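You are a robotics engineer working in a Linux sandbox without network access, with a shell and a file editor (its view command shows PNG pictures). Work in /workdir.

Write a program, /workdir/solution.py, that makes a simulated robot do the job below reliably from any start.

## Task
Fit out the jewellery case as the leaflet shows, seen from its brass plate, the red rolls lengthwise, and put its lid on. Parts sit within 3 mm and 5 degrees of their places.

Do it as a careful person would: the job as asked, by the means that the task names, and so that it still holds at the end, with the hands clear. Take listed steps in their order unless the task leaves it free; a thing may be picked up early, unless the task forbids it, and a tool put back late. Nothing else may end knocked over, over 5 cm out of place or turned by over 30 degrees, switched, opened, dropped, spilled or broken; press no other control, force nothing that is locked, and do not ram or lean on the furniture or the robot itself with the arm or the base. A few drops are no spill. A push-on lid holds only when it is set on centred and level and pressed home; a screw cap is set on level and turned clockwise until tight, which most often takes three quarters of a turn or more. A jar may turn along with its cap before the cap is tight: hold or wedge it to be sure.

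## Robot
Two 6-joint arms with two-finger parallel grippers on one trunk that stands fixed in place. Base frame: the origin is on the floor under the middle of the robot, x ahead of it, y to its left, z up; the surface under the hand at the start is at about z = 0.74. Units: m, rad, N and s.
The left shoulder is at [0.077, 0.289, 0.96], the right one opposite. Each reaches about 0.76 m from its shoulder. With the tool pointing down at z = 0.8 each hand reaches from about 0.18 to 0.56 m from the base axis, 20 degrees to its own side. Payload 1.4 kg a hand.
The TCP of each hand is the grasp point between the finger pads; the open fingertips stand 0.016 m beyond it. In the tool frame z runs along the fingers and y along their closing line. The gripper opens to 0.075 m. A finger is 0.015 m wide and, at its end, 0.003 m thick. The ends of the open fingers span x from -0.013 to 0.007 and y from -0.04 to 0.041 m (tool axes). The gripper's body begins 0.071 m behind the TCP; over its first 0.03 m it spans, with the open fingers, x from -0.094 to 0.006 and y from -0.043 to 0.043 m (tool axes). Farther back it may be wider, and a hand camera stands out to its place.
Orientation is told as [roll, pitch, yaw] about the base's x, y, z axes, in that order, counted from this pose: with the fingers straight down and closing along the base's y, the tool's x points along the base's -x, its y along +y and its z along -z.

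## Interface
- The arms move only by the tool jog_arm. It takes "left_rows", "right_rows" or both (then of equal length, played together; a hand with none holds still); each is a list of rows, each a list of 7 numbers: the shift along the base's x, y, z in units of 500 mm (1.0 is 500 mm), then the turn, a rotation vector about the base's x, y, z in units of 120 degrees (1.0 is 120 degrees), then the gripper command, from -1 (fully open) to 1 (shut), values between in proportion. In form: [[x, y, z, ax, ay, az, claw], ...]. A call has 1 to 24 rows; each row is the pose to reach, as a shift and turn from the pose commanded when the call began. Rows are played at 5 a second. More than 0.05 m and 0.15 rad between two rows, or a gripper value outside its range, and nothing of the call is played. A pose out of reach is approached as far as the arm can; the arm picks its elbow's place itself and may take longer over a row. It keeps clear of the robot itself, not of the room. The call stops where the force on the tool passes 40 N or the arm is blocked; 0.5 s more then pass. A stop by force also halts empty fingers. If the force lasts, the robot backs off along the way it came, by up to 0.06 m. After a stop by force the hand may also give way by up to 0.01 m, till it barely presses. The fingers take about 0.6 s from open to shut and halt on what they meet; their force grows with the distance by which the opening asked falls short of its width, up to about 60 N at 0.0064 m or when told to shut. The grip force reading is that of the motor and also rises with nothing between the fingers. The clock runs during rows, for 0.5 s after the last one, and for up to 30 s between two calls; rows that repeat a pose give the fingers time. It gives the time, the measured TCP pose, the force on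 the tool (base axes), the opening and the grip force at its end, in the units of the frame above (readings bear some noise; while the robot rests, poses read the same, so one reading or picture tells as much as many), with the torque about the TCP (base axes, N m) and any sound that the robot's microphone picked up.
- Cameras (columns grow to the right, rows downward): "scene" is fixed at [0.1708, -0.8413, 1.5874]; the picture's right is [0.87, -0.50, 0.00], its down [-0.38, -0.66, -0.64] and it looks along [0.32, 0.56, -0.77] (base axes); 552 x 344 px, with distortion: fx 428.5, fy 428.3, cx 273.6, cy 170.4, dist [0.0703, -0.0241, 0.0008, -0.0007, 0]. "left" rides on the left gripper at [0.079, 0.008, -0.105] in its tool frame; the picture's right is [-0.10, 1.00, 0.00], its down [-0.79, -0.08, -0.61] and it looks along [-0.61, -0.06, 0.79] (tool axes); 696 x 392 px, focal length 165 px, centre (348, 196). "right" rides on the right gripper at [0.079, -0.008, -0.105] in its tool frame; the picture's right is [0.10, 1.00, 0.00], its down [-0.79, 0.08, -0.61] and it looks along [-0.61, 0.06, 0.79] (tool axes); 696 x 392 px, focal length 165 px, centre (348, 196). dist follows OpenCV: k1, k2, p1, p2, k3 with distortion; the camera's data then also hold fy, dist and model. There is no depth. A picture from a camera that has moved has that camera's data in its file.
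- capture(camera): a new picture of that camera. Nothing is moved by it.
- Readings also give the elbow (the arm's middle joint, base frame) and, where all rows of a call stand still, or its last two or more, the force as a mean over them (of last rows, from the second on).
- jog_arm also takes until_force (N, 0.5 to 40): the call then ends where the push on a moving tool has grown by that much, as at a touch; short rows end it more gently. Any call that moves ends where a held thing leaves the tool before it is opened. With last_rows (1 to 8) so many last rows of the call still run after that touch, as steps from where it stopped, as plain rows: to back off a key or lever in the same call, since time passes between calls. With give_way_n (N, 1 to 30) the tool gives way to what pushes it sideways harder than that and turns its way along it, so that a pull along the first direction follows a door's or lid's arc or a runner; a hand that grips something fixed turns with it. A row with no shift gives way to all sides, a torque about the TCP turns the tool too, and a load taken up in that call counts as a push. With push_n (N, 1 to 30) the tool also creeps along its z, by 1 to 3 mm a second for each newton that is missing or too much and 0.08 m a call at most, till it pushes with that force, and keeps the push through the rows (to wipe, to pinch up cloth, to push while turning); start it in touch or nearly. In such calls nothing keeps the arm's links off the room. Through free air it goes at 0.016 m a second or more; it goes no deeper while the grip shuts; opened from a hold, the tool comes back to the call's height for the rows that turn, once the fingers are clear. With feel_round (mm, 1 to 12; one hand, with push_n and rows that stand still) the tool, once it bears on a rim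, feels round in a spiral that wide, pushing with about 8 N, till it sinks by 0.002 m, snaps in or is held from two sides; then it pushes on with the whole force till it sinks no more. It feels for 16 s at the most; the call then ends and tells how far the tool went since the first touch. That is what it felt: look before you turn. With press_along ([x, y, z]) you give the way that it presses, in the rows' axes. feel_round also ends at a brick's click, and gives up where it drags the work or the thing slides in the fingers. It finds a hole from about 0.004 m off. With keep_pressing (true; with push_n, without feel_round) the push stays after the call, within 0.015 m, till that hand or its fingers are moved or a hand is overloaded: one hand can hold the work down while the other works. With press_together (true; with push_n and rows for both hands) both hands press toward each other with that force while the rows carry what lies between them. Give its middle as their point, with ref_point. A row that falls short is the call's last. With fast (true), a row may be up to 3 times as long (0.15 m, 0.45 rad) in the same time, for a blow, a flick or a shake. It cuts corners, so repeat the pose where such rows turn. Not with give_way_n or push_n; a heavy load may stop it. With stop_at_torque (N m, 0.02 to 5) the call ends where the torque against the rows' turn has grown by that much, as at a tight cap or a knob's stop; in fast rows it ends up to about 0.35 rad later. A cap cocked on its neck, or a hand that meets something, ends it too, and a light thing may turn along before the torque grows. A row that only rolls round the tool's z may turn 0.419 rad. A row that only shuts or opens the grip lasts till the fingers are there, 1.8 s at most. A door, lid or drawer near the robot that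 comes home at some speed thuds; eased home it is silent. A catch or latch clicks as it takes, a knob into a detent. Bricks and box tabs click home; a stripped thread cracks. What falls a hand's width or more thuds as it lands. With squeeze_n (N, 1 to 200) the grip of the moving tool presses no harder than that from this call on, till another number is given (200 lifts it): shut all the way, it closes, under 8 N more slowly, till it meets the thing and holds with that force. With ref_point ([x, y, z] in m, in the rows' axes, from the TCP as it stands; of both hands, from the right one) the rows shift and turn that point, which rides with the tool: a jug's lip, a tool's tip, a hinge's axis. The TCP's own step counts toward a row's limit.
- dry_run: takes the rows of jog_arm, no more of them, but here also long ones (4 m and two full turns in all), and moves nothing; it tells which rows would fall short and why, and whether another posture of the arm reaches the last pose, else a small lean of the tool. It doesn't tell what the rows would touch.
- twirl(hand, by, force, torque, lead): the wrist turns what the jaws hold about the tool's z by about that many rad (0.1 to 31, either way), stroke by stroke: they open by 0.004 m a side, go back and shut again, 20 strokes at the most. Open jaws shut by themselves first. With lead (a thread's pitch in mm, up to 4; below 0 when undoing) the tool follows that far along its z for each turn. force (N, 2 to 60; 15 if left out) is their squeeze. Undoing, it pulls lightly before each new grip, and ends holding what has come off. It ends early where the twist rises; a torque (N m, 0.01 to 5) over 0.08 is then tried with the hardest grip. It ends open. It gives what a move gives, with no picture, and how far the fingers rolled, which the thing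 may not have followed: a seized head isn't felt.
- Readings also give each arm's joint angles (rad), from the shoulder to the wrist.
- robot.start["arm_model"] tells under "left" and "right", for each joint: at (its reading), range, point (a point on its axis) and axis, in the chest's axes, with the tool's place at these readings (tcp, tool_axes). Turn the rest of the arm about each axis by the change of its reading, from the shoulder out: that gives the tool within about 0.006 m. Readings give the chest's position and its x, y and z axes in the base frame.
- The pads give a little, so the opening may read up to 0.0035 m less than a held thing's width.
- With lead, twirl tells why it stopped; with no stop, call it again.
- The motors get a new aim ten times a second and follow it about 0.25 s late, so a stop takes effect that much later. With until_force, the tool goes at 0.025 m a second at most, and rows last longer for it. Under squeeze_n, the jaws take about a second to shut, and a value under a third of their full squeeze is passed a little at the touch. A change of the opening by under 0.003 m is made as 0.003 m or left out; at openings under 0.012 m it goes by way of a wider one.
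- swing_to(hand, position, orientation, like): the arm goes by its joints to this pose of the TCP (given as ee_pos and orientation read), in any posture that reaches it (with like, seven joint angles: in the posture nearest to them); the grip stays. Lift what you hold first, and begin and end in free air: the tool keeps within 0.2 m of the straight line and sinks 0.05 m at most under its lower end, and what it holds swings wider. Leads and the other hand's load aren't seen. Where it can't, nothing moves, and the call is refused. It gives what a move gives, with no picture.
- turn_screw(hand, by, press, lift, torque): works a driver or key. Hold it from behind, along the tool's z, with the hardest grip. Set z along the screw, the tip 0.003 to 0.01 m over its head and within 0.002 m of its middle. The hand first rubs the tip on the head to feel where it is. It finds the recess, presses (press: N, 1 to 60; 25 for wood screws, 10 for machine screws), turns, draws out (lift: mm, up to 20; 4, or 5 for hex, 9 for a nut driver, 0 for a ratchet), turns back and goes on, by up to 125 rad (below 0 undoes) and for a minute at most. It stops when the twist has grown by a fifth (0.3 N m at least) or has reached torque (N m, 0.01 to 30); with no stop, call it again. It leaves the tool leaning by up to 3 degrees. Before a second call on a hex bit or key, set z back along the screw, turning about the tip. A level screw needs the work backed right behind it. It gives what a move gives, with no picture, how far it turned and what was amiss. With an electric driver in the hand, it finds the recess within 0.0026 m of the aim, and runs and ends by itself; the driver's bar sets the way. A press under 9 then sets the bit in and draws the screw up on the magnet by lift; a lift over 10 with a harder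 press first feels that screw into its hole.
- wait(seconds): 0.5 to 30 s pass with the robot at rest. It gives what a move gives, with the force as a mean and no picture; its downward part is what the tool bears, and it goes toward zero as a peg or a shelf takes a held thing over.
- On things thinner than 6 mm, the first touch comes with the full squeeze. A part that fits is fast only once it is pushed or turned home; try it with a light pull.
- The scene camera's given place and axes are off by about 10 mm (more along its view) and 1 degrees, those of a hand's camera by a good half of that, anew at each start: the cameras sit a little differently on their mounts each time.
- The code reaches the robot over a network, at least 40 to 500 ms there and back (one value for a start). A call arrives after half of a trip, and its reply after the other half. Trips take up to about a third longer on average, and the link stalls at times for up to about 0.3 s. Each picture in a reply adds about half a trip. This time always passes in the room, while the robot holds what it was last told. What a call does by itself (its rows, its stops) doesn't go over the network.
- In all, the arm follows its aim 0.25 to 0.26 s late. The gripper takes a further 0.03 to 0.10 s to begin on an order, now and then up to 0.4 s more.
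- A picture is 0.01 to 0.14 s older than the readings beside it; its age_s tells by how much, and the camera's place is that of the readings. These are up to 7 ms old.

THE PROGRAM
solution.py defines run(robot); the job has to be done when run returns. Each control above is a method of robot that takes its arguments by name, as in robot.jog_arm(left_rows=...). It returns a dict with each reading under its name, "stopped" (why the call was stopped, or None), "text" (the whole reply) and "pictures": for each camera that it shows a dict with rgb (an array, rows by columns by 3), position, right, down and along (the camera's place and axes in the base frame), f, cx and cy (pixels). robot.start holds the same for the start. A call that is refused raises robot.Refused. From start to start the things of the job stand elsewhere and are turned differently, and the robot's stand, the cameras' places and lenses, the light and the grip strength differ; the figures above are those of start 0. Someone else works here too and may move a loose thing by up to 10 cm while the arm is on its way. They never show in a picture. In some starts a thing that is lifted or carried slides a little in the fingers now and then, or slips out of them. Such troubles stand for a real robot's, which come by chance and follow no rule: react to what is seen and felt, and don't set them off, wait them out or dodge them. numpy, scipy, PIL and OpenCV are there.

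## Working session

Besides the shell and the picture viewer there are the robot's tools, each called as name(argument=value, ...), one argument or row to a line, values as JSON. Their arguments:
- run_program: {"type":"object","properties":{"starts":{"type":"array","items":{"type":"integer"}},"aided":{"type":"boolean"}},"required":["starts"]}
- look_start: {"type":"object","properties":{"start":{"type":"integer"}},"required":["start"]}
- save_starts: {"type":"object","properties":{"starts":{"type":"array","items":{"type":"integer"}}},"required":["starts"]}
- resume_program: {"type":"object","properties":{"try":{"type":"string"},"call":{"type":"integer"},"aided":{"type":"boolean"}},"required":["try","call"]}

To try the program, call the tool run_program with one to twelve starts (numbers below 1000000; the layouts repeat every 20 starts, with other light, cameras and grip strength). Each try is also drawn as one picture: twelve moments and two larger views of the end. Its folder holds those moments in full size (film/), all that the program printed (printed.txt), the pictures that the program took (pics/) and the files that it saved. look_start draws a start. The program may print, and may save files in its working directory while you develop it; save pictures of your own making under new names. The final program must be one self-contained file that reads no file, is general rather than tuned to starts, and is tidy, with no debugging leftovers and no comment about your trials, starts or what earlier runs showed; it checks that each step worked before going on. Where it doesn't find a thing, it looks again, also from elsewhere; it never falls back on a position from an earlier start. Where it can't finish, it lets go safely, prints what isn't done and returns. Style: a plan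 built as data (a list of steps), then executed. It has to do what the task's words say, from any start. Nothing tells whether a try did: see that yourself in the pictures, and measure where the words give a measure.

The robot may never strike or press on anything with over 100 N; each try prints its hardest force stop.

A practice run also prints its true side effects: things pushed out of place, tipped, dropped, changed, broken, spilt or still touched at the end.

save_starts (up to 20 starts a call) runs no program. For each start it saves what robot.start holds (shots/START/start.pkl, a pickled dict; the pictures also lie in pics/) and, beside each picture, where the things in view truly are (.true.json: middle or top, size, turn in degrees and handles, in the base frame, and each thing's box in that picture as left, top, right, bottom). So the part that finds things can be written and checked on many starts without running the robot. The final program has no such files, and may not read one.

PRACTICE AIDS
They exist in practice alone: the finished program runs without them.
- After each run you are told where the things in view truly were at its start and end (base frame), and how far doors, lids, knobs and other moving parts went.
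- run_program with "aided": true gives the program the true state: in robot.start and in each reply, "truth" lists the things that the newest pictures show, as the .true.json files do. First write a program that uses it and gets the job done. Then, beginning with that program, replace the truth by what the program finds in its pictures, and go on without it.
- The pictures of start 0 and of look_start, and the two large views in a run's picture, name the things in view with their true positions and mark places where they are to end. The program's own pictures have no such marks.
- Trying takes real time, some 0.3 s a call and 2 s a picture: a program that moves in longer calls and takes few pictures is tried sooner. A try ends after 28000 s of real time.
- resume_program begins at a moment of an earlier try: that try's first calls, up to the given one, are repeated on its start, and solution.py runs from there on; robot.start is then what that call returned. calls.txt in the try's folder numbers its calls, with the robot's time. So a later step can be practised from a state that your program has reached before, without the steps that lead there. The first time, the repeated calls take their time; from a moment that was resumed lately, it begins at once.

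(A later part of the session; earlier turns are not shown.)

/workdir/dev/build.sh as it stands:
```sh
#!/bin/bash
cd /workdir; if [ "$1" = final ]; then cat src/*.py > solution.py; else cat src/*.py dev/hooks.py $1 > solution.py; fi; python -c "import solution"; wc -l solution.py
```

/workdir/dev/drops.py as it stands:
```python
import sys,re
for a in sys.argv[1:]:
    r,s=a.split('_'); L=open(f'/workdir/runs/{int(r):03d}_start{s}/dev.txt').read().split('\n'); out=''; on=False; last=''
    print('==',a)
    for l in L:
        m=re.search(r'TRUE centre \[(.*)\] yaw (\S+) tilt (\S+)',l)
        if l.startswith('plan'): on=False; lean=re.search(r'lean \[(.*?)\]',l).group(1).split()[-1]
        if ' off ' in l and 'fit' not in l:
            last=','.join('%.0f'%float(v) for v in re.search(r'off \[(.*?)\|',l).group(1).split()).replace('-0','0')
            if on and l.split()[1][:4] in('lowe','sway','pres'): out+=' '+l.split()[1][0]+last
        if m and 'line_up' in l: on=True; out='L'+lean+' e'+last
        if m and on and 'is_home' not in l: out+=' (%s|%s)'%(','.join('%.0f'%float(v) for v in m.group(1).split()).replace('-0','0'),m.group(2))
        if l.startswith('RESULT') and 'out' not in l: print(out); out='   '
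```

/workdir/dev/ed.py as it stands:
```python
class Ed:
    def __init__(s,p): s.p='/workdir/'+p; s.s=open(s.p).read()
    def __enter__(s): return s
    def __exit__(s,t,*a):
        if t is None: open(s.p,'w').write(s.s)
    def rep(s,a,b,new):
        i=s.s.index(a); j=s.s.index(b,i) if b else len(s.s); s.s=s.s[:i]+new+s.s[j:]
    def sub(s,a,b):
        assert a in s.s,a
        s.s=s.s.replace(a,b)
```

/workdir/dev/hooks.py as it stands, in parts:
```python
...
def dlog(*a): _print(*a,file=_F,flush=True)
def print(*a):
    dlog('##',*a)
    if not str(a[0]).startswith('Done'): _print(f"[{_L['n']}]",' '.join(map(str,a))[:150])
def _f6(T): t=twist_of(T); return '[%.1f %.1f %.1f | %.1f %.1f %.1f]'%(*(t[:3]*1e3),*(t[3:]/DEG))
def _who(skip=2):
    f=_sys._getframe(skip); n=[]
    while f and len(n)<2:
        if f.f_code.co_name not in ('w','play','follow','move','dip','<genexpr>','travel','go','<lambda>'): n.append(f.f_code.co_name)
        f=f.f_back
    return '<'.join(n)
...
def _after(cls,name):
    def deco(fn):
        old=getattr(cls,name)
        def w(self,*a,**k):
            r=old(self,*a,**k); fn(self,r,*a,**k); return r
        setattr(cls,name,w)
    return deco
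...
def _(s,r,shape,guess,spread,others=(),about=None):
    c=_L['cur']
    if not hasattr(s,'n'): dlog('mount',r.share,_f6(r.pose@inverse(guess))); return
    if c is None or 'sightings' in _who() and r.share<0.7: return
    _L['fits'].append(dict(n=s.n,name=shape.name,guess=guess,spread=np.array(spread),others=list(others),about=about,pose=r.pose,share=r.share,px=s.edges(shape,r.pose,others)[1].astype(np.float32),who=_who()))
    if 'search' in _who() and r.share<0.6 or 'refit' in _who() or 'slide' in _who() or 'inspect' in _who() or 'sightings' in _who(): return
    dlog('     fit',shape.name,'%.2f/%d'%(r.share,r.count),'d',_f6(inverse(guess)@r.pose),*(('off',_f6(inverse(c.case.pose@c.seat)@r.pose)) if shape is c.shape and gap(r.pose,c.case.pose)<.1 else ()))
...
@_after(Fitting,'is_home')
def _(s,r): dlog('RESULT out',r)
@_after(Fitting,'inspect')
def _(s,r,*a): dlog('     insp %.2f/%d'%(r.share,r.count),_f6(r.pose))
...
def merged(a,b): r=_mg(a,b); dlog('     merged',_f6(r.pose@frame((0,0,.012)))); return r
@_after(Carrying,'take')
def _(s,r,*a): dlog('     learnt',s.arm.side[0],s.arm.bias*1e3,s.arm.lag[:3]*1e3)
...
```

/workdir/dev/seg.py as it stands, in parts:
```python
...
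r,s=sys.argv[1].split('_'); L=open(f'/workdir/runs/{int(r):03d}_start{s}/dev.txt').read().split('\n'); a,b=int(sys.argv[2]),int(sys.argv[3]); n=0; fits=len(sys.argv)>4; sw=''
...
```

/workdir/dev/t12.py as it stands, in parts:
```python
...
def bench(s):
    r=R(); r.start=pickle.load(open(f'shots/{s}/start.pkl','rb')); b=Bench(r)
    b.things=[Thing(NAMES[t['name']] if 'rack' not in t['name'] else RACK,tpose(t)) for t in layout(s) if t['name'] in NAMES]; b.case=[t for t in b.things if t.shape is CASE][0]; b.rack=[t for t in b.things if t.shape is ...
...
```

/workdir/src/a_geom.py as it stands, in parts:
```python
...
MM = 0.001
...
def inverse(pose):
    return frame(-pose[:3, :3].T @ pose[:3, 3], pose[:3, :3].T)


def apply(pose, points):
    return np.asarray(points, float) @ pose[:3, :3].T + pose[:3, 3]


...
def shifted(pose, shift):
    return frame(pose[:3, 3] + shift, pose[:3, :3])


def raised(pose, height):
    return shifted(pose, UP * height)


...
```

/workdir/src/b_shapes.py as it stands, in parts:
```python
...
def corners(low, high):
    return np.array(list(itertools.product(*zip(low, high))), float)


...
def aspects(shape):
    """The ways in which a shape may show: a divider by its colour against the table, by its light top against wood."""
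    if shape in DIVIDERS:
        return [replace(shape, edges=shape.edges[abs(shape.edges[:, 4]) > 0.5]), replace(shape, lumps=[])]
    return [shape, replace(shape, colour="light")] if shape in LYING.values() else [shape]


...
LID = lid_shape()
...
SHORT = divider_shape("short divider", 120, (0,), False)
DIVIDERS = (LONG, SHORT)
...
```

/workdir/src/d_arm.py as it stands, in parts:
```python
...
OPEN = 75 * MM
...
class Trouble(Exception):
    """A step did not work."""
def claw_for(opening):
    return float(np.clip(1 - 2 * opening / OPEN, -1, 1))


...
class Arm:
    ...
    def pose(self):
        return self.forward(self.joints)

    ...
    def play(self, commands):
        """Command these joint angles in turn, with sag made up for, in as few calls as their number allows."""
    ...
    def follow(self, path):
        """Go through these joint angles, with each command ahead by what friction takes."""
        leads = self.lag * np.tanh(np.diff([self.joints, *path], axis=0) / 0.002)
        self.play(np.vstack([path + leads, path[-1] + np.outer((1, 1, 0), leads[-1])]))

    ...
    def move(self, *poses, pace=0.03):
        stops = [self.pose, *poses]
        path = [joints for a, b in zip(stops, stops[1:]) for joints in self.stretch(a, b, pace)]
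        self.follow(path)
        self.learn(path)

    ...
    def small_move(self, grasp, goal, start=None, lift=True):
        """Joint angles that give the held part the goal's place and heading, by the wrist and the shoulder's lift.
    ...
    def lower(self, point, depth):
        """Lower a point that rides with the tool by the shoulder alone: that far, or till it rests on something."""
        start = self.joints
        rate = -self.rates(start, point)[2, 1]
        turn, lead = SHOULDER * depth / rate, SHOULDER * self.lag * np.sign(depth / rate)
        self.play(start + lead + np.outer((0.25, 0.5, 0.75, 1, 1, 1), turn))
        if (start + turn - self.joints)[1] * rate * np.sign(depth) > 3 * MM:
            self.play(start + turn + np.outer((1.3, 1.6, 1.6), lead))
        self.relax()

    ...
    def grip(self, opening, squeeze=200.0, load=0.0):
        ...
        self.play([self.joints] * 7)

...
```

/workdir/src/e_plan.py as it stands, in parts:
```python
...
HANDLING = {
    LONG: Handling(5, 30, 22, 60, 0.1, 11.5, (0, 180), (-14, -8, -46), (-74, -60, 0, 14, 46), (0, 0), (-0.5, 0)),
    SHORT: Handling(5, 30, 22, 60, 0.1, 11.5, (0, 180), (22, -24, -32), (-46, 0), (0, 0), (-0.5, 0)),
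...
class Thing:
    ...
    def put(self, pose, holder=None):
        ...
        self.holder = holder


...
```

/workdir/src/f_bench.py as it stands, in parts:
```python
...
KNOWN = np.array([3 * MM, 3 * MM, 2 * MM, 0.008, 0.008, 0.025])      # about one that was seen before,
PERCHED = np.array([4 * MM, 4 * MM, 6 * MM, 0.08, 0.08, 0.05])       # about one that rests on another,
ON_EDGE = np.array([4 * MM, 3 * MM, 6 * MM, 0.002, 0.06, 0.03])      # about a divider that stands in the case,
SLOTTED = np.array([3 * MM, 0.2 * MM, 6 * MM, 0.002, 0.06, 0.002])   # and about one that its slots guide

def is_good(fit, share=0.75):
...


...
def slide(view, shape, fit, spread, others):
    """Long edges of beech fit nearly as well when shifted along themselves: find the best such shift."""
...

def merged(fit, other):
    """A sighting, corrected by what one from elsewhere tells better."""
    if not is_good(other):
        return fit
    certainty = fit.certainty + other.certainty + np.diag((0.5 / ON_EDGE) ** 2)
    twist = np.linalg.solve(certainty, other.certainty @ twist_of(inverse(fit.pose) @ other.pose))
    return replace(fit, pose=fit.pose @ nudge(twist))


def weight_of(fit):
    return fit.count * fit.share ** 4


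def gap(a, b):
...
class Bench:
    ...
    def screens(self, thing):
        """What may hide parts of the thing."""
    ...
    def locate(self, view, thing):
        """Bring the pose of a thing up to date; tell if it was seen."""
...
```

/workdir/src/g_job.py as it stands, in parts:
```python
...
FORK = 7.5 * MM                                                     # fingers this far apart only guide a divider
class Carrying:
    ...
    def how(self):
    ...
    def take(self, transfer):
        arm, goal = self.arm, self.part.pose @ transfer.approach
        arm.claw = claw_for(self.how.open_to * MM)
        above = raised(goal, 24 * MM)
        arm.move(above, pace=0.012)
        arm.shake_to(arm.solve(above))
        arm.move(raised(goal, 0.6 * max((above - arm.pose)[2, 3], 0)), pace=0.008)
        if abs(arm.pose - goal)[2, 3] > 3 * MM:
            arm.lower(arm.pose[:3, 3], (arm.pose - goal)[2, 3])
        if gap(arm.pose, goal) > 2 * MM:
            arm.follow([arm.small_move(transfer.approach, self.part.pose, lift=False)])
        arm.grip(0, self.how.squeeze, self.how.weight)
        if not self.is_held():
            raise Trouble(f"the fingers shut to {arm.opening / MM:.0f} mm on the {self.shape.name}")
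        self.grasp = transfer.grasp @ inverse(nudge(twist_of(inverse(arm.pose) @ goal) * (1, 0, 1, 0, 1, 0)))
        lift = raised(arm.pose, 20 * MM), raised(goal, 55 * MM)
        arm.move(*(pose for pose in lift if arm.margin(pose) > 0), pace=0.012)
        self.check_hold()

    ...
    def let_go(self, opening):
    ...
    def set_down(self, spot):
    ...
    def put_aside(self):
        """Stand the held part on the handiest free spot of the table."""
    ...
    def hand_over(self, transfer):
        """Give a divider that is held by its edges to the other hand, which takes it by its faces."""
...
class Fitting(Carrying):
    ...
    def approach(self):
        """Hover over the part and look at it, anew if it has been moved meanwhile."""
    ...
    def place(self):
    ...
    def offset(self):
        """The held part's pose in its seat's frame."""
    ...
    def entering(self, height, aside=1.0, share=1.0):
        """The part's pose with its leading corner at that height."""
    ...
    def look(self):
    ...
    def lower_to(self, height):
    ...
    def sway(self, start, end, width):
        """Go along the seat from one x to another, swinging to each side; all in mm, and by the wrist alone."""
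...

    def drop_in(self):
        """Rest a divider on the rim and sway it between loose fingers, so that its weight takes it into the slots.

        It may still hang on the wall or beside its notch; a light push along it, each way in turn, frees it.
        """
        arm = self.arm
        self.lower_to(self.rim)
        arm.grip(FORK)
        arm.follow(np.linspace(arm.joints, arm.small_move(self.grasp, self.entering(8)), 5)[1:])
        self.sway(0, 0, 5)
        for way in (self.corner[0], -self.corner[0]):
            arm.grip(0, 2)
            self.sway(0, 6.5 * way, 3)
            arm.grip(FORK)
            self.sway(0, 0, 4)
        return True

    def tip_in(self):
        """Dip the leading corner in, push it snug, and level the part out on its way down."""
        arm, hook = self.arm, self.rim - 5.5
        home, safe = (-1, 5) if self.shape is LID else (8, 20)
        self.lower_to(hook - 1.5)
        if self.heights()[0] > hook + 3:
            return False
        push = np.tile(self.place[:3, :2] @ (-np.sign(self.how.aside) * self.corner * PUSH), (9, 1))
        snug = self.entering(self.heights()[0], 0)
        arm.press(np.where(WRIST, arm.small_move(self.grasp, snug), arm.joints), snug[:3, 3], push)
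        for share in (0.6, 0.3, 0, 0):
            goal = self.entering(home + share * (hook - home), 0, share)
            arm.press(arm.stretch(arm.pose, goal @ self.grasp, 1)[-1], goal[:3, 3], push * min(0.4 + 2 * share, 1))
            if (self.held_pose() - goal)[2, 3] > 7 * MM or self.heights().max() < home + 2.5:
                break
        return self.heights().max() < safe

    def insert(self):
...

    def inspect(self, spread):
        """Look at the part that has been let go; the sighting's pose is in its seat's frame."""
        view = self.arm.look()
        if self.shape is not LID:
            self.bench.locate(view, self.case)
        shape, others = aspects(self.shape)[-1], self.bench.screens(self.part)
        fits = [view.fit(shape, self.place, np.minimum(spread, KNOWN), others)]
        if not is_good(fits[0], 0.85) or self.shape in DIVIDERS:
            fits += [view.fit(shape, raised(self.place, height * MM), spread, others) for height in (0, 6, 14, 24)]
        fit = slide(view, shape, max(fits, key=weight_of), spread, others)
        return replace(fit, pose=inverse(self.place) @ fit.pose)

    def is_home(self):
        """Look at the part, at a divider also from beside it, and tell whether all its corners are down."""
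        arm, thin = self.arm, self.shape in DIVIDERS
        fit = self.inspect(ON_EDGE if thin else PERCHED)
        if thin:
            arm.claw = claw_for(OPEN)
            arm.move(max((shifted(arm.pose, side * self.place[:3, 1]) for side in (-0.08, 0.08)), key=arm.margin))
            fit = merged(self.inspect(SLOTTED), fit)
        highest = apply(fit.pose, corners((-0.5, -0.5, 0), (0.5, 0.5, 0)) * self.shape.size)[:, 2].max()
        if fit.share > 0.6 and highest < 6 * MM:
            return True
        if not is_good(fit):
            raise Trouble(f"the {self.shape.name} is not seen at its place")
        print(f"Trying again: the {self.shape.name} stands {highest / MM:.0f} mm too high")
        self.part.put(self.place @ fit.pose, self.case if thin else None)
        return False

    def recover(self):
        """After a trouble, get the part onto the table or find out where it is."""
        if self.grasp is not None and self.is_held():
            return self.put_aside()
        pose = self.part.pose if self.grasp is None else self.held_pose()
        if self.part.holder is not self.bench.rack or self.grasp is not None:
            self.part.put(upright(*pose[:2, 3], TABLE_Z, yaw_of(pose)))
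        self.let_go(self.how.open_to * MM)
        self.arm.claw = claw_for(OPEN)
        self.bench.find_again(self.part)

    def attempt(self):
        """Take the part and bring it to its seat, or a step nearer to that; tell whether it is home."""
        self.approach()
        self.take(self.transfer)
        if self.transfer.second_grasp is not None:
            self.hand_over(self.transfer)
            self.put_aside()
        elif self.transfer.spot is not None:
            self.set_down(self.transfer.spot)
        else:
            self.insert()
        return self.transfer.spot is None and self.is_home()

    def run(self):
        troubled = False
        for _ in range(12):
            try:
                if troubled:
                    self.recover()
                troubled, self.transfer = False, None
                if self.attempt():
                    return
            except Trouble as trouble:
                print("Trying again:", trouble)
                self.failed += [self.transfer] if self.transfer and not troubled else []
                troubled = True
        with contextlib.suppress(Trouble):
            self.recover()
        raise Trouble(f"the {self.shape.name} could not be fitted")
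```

```bash
cd /workdir; python dev/drops.py 17_0 17_19 17_3 17_15 17_8 17_10 | cut -c1-170; for s in 0 19 3 15; do grep -B7 "too high" runs/017_start$s/dev.txt | grep "TRUE\|merged\|insp" | sed 's/look inspect<is_home//' | tail -8; done;  grep -h -B9 "fingers shut" runs/017_start*/dev.txt | grep -v "fit\|look" | cut -c1-120; grep -h learnt runs/017_start{15,17}/dev.txt
```

```text
== 17_0
L-10. e-2,5,36 (-2,4,37|-1) l0,0,24 s0,0,10 (0,-1,1|0) s-2,0,10 s0,1,10 (-1,0,1|0) s2,0,10 s-1,1,10 (0,0,1|0)
L-17. e-3,-2,38 (-3,-2,38|-1) l1,0,24 s0,-1,8 (1,-1,1|0) s-1,0,8 s1,0,8 (0,0,1|-1) s2,0,8 s1,0,9 (1,-1,1|0)
L-17. e-2,-2,37 (-2,-2,38|0) l1,0,23 s2,1,9 (0,0,13|0) s-4,0,12 s-2,0,12 (-7,0,13|-1) s3,1,12 s0,0,13 (-1,0,13|0)
L-17. e-3,-2,37 (-4,-2,39|0) l0,-1,24 s0,1,8 (-2,1,13|0) s-4,0,9 s1,0,8 (-4,1,13|0) s4,0,8 s0,1,9 (-2,1,13|0)
L-24. e-4,-3,42 (-3,-3,43|0) l1,0,24 s0,0,11 (2,0,13|0) s-3,0,12 s-1,1,12 (0,0,1|0) s0,0,12 s0,0,12 (1,0,1|0)
== 17_19
L-30. e-4,2,36 (-4,1,36|0) l3,0,17 s0,-2,4 (0,0,1|0) s-2,-1,5 s0,0,4 (0,1,1|0) s1,0,4 s0,0,5 (-1,1,1|0)
L-30. e0,-3,34 (-2,-4,35|0) l1,1,24 s1,-1,9 (-1,0,1|0) s0,0,10 s0,-2,10 (-1,0,1|0) s2,-2,10 s0,-2,11 (0,1,1|0)
L-30. e0,-7,37 (0,-6,39|0) l1,0,24 s0,-2,7 (-1,-1,12|0) s0,-1,8 s-1,-2,8 (-2,0,12|0) s0,-2,8 s0,-1,8 (-1,-1,12|0)
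L-17. e-4,-6,38 (-5,-5,38|0) l0,0,25 s0,0,9 (-3,-1,17|0) s0,0,10 s0,0,10 (-3,-1,17|0) s1,0,11 s0,0,11 (-3,-1,17|0)
L-17. e-1,-3,36 (-4,-4,38|0) l1,0,24 s0,0,7 (-1,-1,1|0) s-1,-1,7 s-1,-1,8 (-1,-1,1|0) s1,-1,8 s-2,-2,9 (0,0,1|0)
== 17_3
L-10. e-2,6,37 (-3,6,37|0) l0,0,24 s-1,0,9 (0,0,1|0) s-2,-1,9 s0,0,9 (0,1,1|0) s2,0,9 s0,-2,9 (1,0,1|0)
L-24. e0,0,30 (0,0,31|0) l0,0,24 s0,0,10 (2,0,13|0) s1,0,10 s0,0,10 (2,0,13|0) s-2,0,11 s-2,1,11 (-1,-1,13|0)
L-17. e5,4,38 (3,6,39|0) l0,0,23 s-1,-1,8 (1,0,1|0) s1,0,8 s0,-1,8 (2,0,1|0) s-1,-1,9 s-1,0,10 (1,1,1|0)
L-17. e6,3,38 (6,2,39|0) l-2,-1,22 s1,-1,9 (0,0,1|0) s3,-1,10 s-1,-1,10 (1,1,1|0) s-3,0,10 s-1,-2,10 (0,0,1|0)
== 17_15
L-44. e-4,-2,36 (-4,-2,37|0) l1,0,24 s2,0,5 (0,0,1|0) s0,0,6 s0,-1,6 (-1,-1,1|0) s0,-2,6 s1,0,5 (-1,-1,1|0)
L-39. e2,6,35 (-1,5,37|-1) l1,-1,22 s1,1,7 (-1,0,1|0) s0,1,9 s0,2,9 (-1,1,1|0) s1,2,8 s2,2,8 (-1,0,1|0)
L-44. e1,6,41 (-2,4,41|0) l1,4,29 l0,2,24 s0,2,16 (1,-1,13|0) s-5,1,20 s-2,1,20 (-5,0,13|0) s0,2,19 s0,-1,19 (-4,0,13|0)
L-24. e0,4,33 (-1,1,33|0) l0,-1,23 s0,1,7 (-1,0,1|0) s-2,0,9 s-1,1,12 (-1,0,1|0) s1,2,14 s-1,1,17 (0,-1,1|0)
== 17_8
L-17. e-4,-1,36 (-3,-2,38|0) l1,0,22 s0,0,7 (0,-1,1|0) s0,0,7 s1,0,7 (-1,0,1|0) s2,-1,7 s1,0,7 (0,0,1|0)
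L-17. e-1,5,39 (0,6,39|0) l1,-1,24 s-1,1,16 (-1,0,1|0) s-6,-1,16 s0,0,16 (-1,0,1|0) s7,-1,17 s1,0,17 (-1,0,1|0)
L-17. e1,4,35 (2,3,36|0) l1,0,27 l1,-2,22 s0,2,12 (2,0,13|0) s-2,1,12 s-2,6,18 (1,0,1|0) s7,-2,17 s1,-1,15 (1,0,1|0)
== 17_10
L-10. e0,5,36 (-2,5,38|0) l1,0,23 s-1,2,11 (0,1,1|0) s-2,1,11 s-1,0,11 (-1,0,1|0) s2,0,11 s0,0,11 (0,1,1|0)
L-24. e-6,-3,41 (-7,-3,41|0) l1,0,22 s0,1,8 (-1,-1,1|0) s-1,1,8 s-1,0,8 (-1,-1,1|0) s0,-1,8 s0,0,8 (-1,-1,1|0)
L-39. e-7,-1,42 (-7,-1,43|1) l1,-1,23 s-1,0,9 (0,0,1|0) s-2,0,10 s-2,0,10 (-1,0,1|0) s-1,0,10 s-1,-1,10 (0,0,1|0)
     insp 0.94/64 [-1.9 0.1 0.8 | 0.0 -2.7 -0.1]
184  TRUE centre [-1.4 -0.3 12.7] yaw 0 tilt 4
     insp 1.00/51 [-2.5 0.0 12.9 | 0.0 4.0 0.0]
     merged [0.2 -0.4 22.9 | 0.0 0.9 0.5]
     insp 0.94/64 [-3.8 0.4 1.0 | -0.0 -0.1 -0.1]
219  TRUE centre [-1.8  0.6 12.7] yaw 0 tilt 4
     insp 1.00/52 [-2.7 0.0 11.6 | -0.0 3.9 0.0]
     merged [-1.3 0.4 24.1 | -0.0 4.0 -0.1]
     insp 0.85/47 [-2.6 0.6 16.1 | -0.0 -3.3 -0.9]
137  TRUE centre [-1.3 -0.7 11.7] yaw 0 tilt 9
     insp 1.00/62 [1.1 -0.0 11.7 | 0.0 -9.0 -0.0]
     merged [-0.7 0.1 23.7 | 0.0 -8.8 -0.2]
     insp 0.94/58 [3.4 -1.7 5.8 | 0.0 0.3 -1.1]
173  TRUE centre [-2.7 -0.8 16.7] yaw 0 tilt 8
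     insp 1.00/68 [0.8 0.0 17.2 | 0.0 -8.6 -0.0]
     merged [-0.8 -0.9 27.6 | 0.0 -8.9 -0.1]
     insp 1.00/68 [8.3 -1.1 2.1 | 0.0 0.4 0.2]
124  TRUE centre [-1.  -0.6 12.7] yaw 0 tilt 4
     insp 1.00/58 [-3.5 -0.0 12.9 | 0.0 3.7 0.0]
     merged [-1.6 -0.5 24.3 | 0.0 3.6 0.0]
     insp 1.00/68 [-0.1 -0.1 13.1 | 0.0 1.6 0.2]
163  TRUE centre [-4.  -0.5 12.7] yaw 0 tilt 4
     insp 1.00/68 [-4.2 -0.1 12.4 | 0.0 4.0 -0.0]
     merged [-2.5 -0.2 24.4 | -0.0 3.3 -0.2]
     settle short divider [581.9 84.0 749.0 | 0.8 1.4 -113.0] rack
101 take<attempt r tip [22.5 -1.8 31.5] F [ 0 -1  0] w 30.2
102 shake_to<take r tip [20.3 -1.6 32.6] F [-1 -1 -2] w 30.2
103 take<attempt r tip [18.4  0.3 24. ] F [3 2 0] w 30.2
104 lower<take r tip [18.3  0.4 22.8] F [ 0 -1  2] w 30.2
105 lower<take r tip [22.  -2.2 10. ] F [-4 -3  0] w 30.2
106 relax<lower r tip [22.  -1.8 10.7] F [-2 -2  0] w 30.2
107 take<attempt r tip [19.4  0.3 12.7] F [0 0 0] w 30.2
108 grip<take r tip [19.  -0.5 12.7] F [-1  0  1] w 17.1
## Trying again: the fingers shut to 17 mm on the short divider
--
     settle short divider [458.8 101.8 746.6 | 0.5 1.0 -72.0] rack
104 take<attempt r tip [22.3 -4.4 30.2] F [-2 -1 -1] w 29.9
105 shake_to<take r tip [22.5 -7.6 26.6] F [4 2 0] w 29.9
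106 take<attempt r tip [21.1 -1.1 20.4] F [-2 -2  0] w 29.9
107 lower<take r tip [22.2 -5.2 11.7] F [0 0 1] w 29.9
108 relax<lower r tip [22.3 -6.7  8.8] F [2 1 0] w 29.9
109 take<attempt r tip [19.8 -0.9  8.9] F [4 2 0] w 29.9
110 grip<take r tip [20.  -2.3  7.5] F [2 1 0] w 17.3
## Trying again: the fingers shut to 17 mm on the short divider
     learnt r [-0.8  2.6 -0.7  0.4  0.1 -0.2] [ 5.3 31.6 14.7]
     learnt r [-0.1 -3.6  2.2 -8.4  1.   0.1] [ 4.6 27.2 17.5]
     learnt r [ 0.1 -6.  -0.2 -9.2 -2.1 -0.5] [ 5.3 27.3 19.1]
     learnt r [-0.9 -4.1 -1.  -3.4 -2.6 -2. ] [ 6.3 29.2 15. ]
     learnt l [ 0.3  0.2 -3.7 -0.1 -0.3  0.4] [ 3.8 25.5 17.1]
     learnt r [-0.7  8.4 -4.  -0.6  0.1  1.7] [ 4.8 34.5 18. ]
     learnt l [-0.8  1.4 -2.8  3.2 -0.7  0.7] [ 6.1 26.5 16.6]
     learnt r [ 1.4  5.5 -7.   5.2 -0.8  2.7] [ 5.1 28.1 21. ]
     learnt l [-0.3 -3.2 -4.1 -0.7 -1.   0.8] [ 5.6 25.5 12.6]
     learnt r [ 0.8  3.7 -7.   6.2 -0.9  3.5] [ 5.4 25.7 21. ]
```

```bash
cd /workdir/dev; python - <<'E'
from ed import Ed
with Ed('src/d_arm.py') as e:
    e.sub('''        if (start + turn - self.joints)[1] * rate * np.sign(depth) > 3 * MM:
            self.play(start + turn + np.outer((1.3, 1.6, 1.6), lead))
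''','''        for more in (1.3, 1.6):
            if (start + turn - self.joints)[1] * rate * np.sign(depth) > 3 * MM:
                self.play([start + turn + more * lead] * 2)
''')
with Ed('src/g_job.py') as e:
    e.sub('''        if abs(arm.pose - goal)[2, 3] > 3 * MM:
            arm.lower(arm.pose[:3, 3], (arm.pose - goal)[2, 3])
        if gap(arm.pose, goal) > 2 * MM:
            arm.follow([arm.small_move(transfer.approach, self.part.pose, lift=False)])
''','''        for _ in range(2):
            if not -3 * MM < (arm.pose - goal)[2, 3] < 4 * MM:
                arm.lower(arm.pose[:3, 3], (arm.pose - goal)[2, 3])
            if gap(arm.pose, goal) > 2 * MM:
                arm.follow([arm.small_move(transfer.approach, self.part.pose, lift=False)])
''')
    e.rep('    def drop_in(','    def tip_in(','''    def drop_in(self):
        """Rest a divider on the rim and sway it between loose fingers, so that its weight takes it into the slots."""
        arm = self.arm
        self.lower_to(self.rim)
        arm.grip(FORK)
        arm.follow(np.linspace(arm.joints, arm.small_move(self.grasp, self.entering(8)), 5)[1:])
        self.sway(0, 0, 5)
        return True

    def ease(self):
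        """Push a hanging divider lightly along: off the wall under its high end, or back to its notch if it see-saws."""
        arm, hanging = self.arm, inverse(self.place) @ self.part.pose
        along, slope = hanging[0, 3] / MM, hanging[2, 0]
        way = -np.sign(along if abs(along) > 3.5 else -slope if self.shape is SHORT and abs(slope) > 0.115 else slope)
        low = self.entering(9) @ self.transfer.grasp
        arm.claw = claw_for(self.how.open_to * MM)
        arm.move(raised(low, 45 * MM), low, pace=0.012)
        arm.follow([arm.small_move(self.transfer.grasp, self.entering(9))])
        arm.grip(0, 2)
        self.grasp = self.transfer.grasp
        start = self.offset()[0, 3] / MM
        self.sway(start, start + way * (abs(along) + 7), 3)
        arm.grip(FORK)
        self.sway(start, start, 5)
        self.let_go(self.how.loosen_to * MM)

''')
    e.rep('    def inspect(','    def recover(','''    def is_home(self):
        """Look at the part, at a divider from beside it, and tell whether all its corners are down."""
        arm, thin = self.arm, self.shape in DIVIDERS
        if thin:
            arm.claw = claw_for(OPEN)
            arm.move(max((shifted(arm.pose, side * self.place[:3, 1]) for side in (-0.08, 0.08)), key=arm.margin))
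        view = arm.look()
        if self.shape is not LID:
            self.bench.locate(view, self.case)
        shape, others, spread = aspects(self.shape)[-1], self.bench.screens(self.part), SLOTTED if thin else PERCHED
        fit = view.fit(shape, self.place, np.minimum(spread, KNOWN), others)
        if thin or not is_good(fit, 0.85):
            fits = [view.fit(shape, raised(self.place, height * MM), spread, others) for height in (0, 6, 14, 24)]
            fit = slide(view, shape, max(fits + [fit], key=weight_of), spread, others)
        base = corners((-0.5, -0.5, 0), (0.5, 0.5, 0)) * shape.size
        highest = apply(inverse(self.place) @ fit.pose, base)[:, 2].max()
        if fit.share > 0.6 and highest < 6 * MM:
            self.part.put(self.place, self.case)
            return True
        if not is_good(fit):
            raise Trouble(f"the {shape.name} is not seen at its place")
        print(f"Not yet home: the {shape.name} stands {highest / MM:.0f} mm too high")
        self.part.put(fit.pose, self.case if thin else None)
        return False

    def comes_home(self):
        for _ in range(3 if self.shape in DIVIDERS else 0):
            if self.is_home():
                return True
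            self.ease()
        return self.is_home()

''')
    e.rep('    def attempt(','    def run(','''    def attempt(self):
        """Take the part and bring it to its seat, or a step nearer to that; tell whether it is home."""
        self.approach()
        was_stuck = self.part.holder is self.case
        self.take(self.transfer)
        if self.transfer.second_grasp is not None:
            self.hand_over(self.transfer)
            self.put_aside()
        elif self.transfer.spot is not None:
            self.set_down(self.transfer.spot)
        elif was_stuck:
            self.put_aside()
        else:
            self.insert()
            return self.comes_home()
        return False

''')
with Ed('src/f_bench.py') as e:
    e.rep('def merged(','def weight_of','')
    e.sub('''ON_EDGE = np.array([4 * MM, 3 * MM, 6 * MM, 0.002, 0.06, 0.03])      # about a divider that stands in the case,
''','')
    e.sub('# and about one that its slots guide','# and about a divider in its slots')
with Ed('src/e_plan.py') as e:
    e.s=e.s.replace('(0, 0), (-0.5, 0))','(0, 0), (-0.3, 0))')
with Ed('dev/hooks.py') as e:
    e.rep("@_after(Fitting,'inspect')","@_after(Carrying,'take')",'')
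    e.sub("def _(s,r): dlog('RESULT out',r)","def _(s,r): dlog('RESULT out',r,_f6(inverse(s.place)@s.part.pose))")
    e.sub("or 'inspect' in _who()","")
E
cd /workdir; bash dev/build.sh; python dev/seg.py 17_17 46 66 | cut -c1-130
```

```text
1823 solution.py
46 grip l [-0.5 -0.1 23.7 | 0.1 -0.6 0.0] h 24.7 22.8 F [ 3 -2  0] w 7.9
47 drop_in l [-0.2 -0.0 11.4 | 0.1 -0.3 0.0] h 11.9 10.9 F [-2  2  0]
48 sway l [-0.6 -0.5 11.7 | 0.0 -0.2 -0.1] h 12.1 11.4 F [0 0 1]
49 look _<drop_in TRUE centre [ 0.  -0.   0.7] yaw 0 tilt 0
50 grip l [-0.9 -0.5 11.7 | 0.1 -0.2 -0.1] h 12.0 11.5 F [ 3 -4  0] w 4.0
STOP stopped in row 8 (left hand): the held thing left the tool; the commanded pose is now the measured one
## Trying again: the left arm's move ended early: stopped in row 8 (left hand): the held thing left the tool; the commanded pose i
52 relax l [1.0 -0.4 13.3 | 0.2 -0.6 -0.2] h 14.2 12.3 F [-3  4  0]
53 grip l [1.2 0.1 13.5 | 0.2 -0.6 -0.1] h 14.4 12.5 F [-2  4 -1] w 30.1
54 rise<let_go l tip [-41.7   0.7  96. ] F [-2  3 -1]
56 park<look_from l tip [-618.8  371.7  203.7] F [-1 -2 -1]
57 look_from<find_again r [520.2 -138.8 894.3 | 0.0 -11.5 -33.2] F [2 1 1]
58 look look_from<find_again TRUE centre [0.2 1.4 0.7] yaw 0 tilt 0
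59 look_from<find_again r [510.2 -142.2 893.6 | 1.7 -11.7 18.4] F [-5 -1 -1]
60 look look_from<find_again TRUE centre [0.2 1.4 0.7] yaw 0 tilt 0
61 look_from<find_again r [513.6 -144.5 894.9 | 4.9 -7.9 69.8] F [-5 -3 -2]
62 look look_from<find_again TRUE centre [0.2 1.4 0.7] yaw 0 tilt 0
settle case [515.0 -145.0 739.7 | -0.1 0.0 -36.2] None
settle long divider [516.2 -143.9 745.9 | 3.6 -2.4 -36.2] case
plan right cost 0.4 lean [  0. -17.] head 0 part [516.2 -143.9 745.9 | 3.6 -2.4 -36.2] spot False
64 approach<attempt r tip [-14.6  -1.9  57. ] F [-1 -1 -1]
65 look approach<attempt TRUE centre [0.2 1.4 0.7] yaw 0 tilt 0
settle case [514.6 -144.4 740.6 | -0.1 -0.2 -36.4] None
66 take<attempt r tip [-14.8  -5.9  24.7] F [-2  0 -1]
```

```bash
cd /workdir/dev; python - <<'E'
from ed import Ed
with Ed('src/g_job.py') as e:
    e.sub('''        self.sway(start, start + way * (abs(along) + 7), 3)
''','''        with contextlib.suppress(Trouble):    # it may sink home out of this light grip
            self.sway(start, start + way * (abs(along) + 7), 3)
''')
E
cd /workdir; bash dev/build.sh
```

```text
1824 solution.py
```

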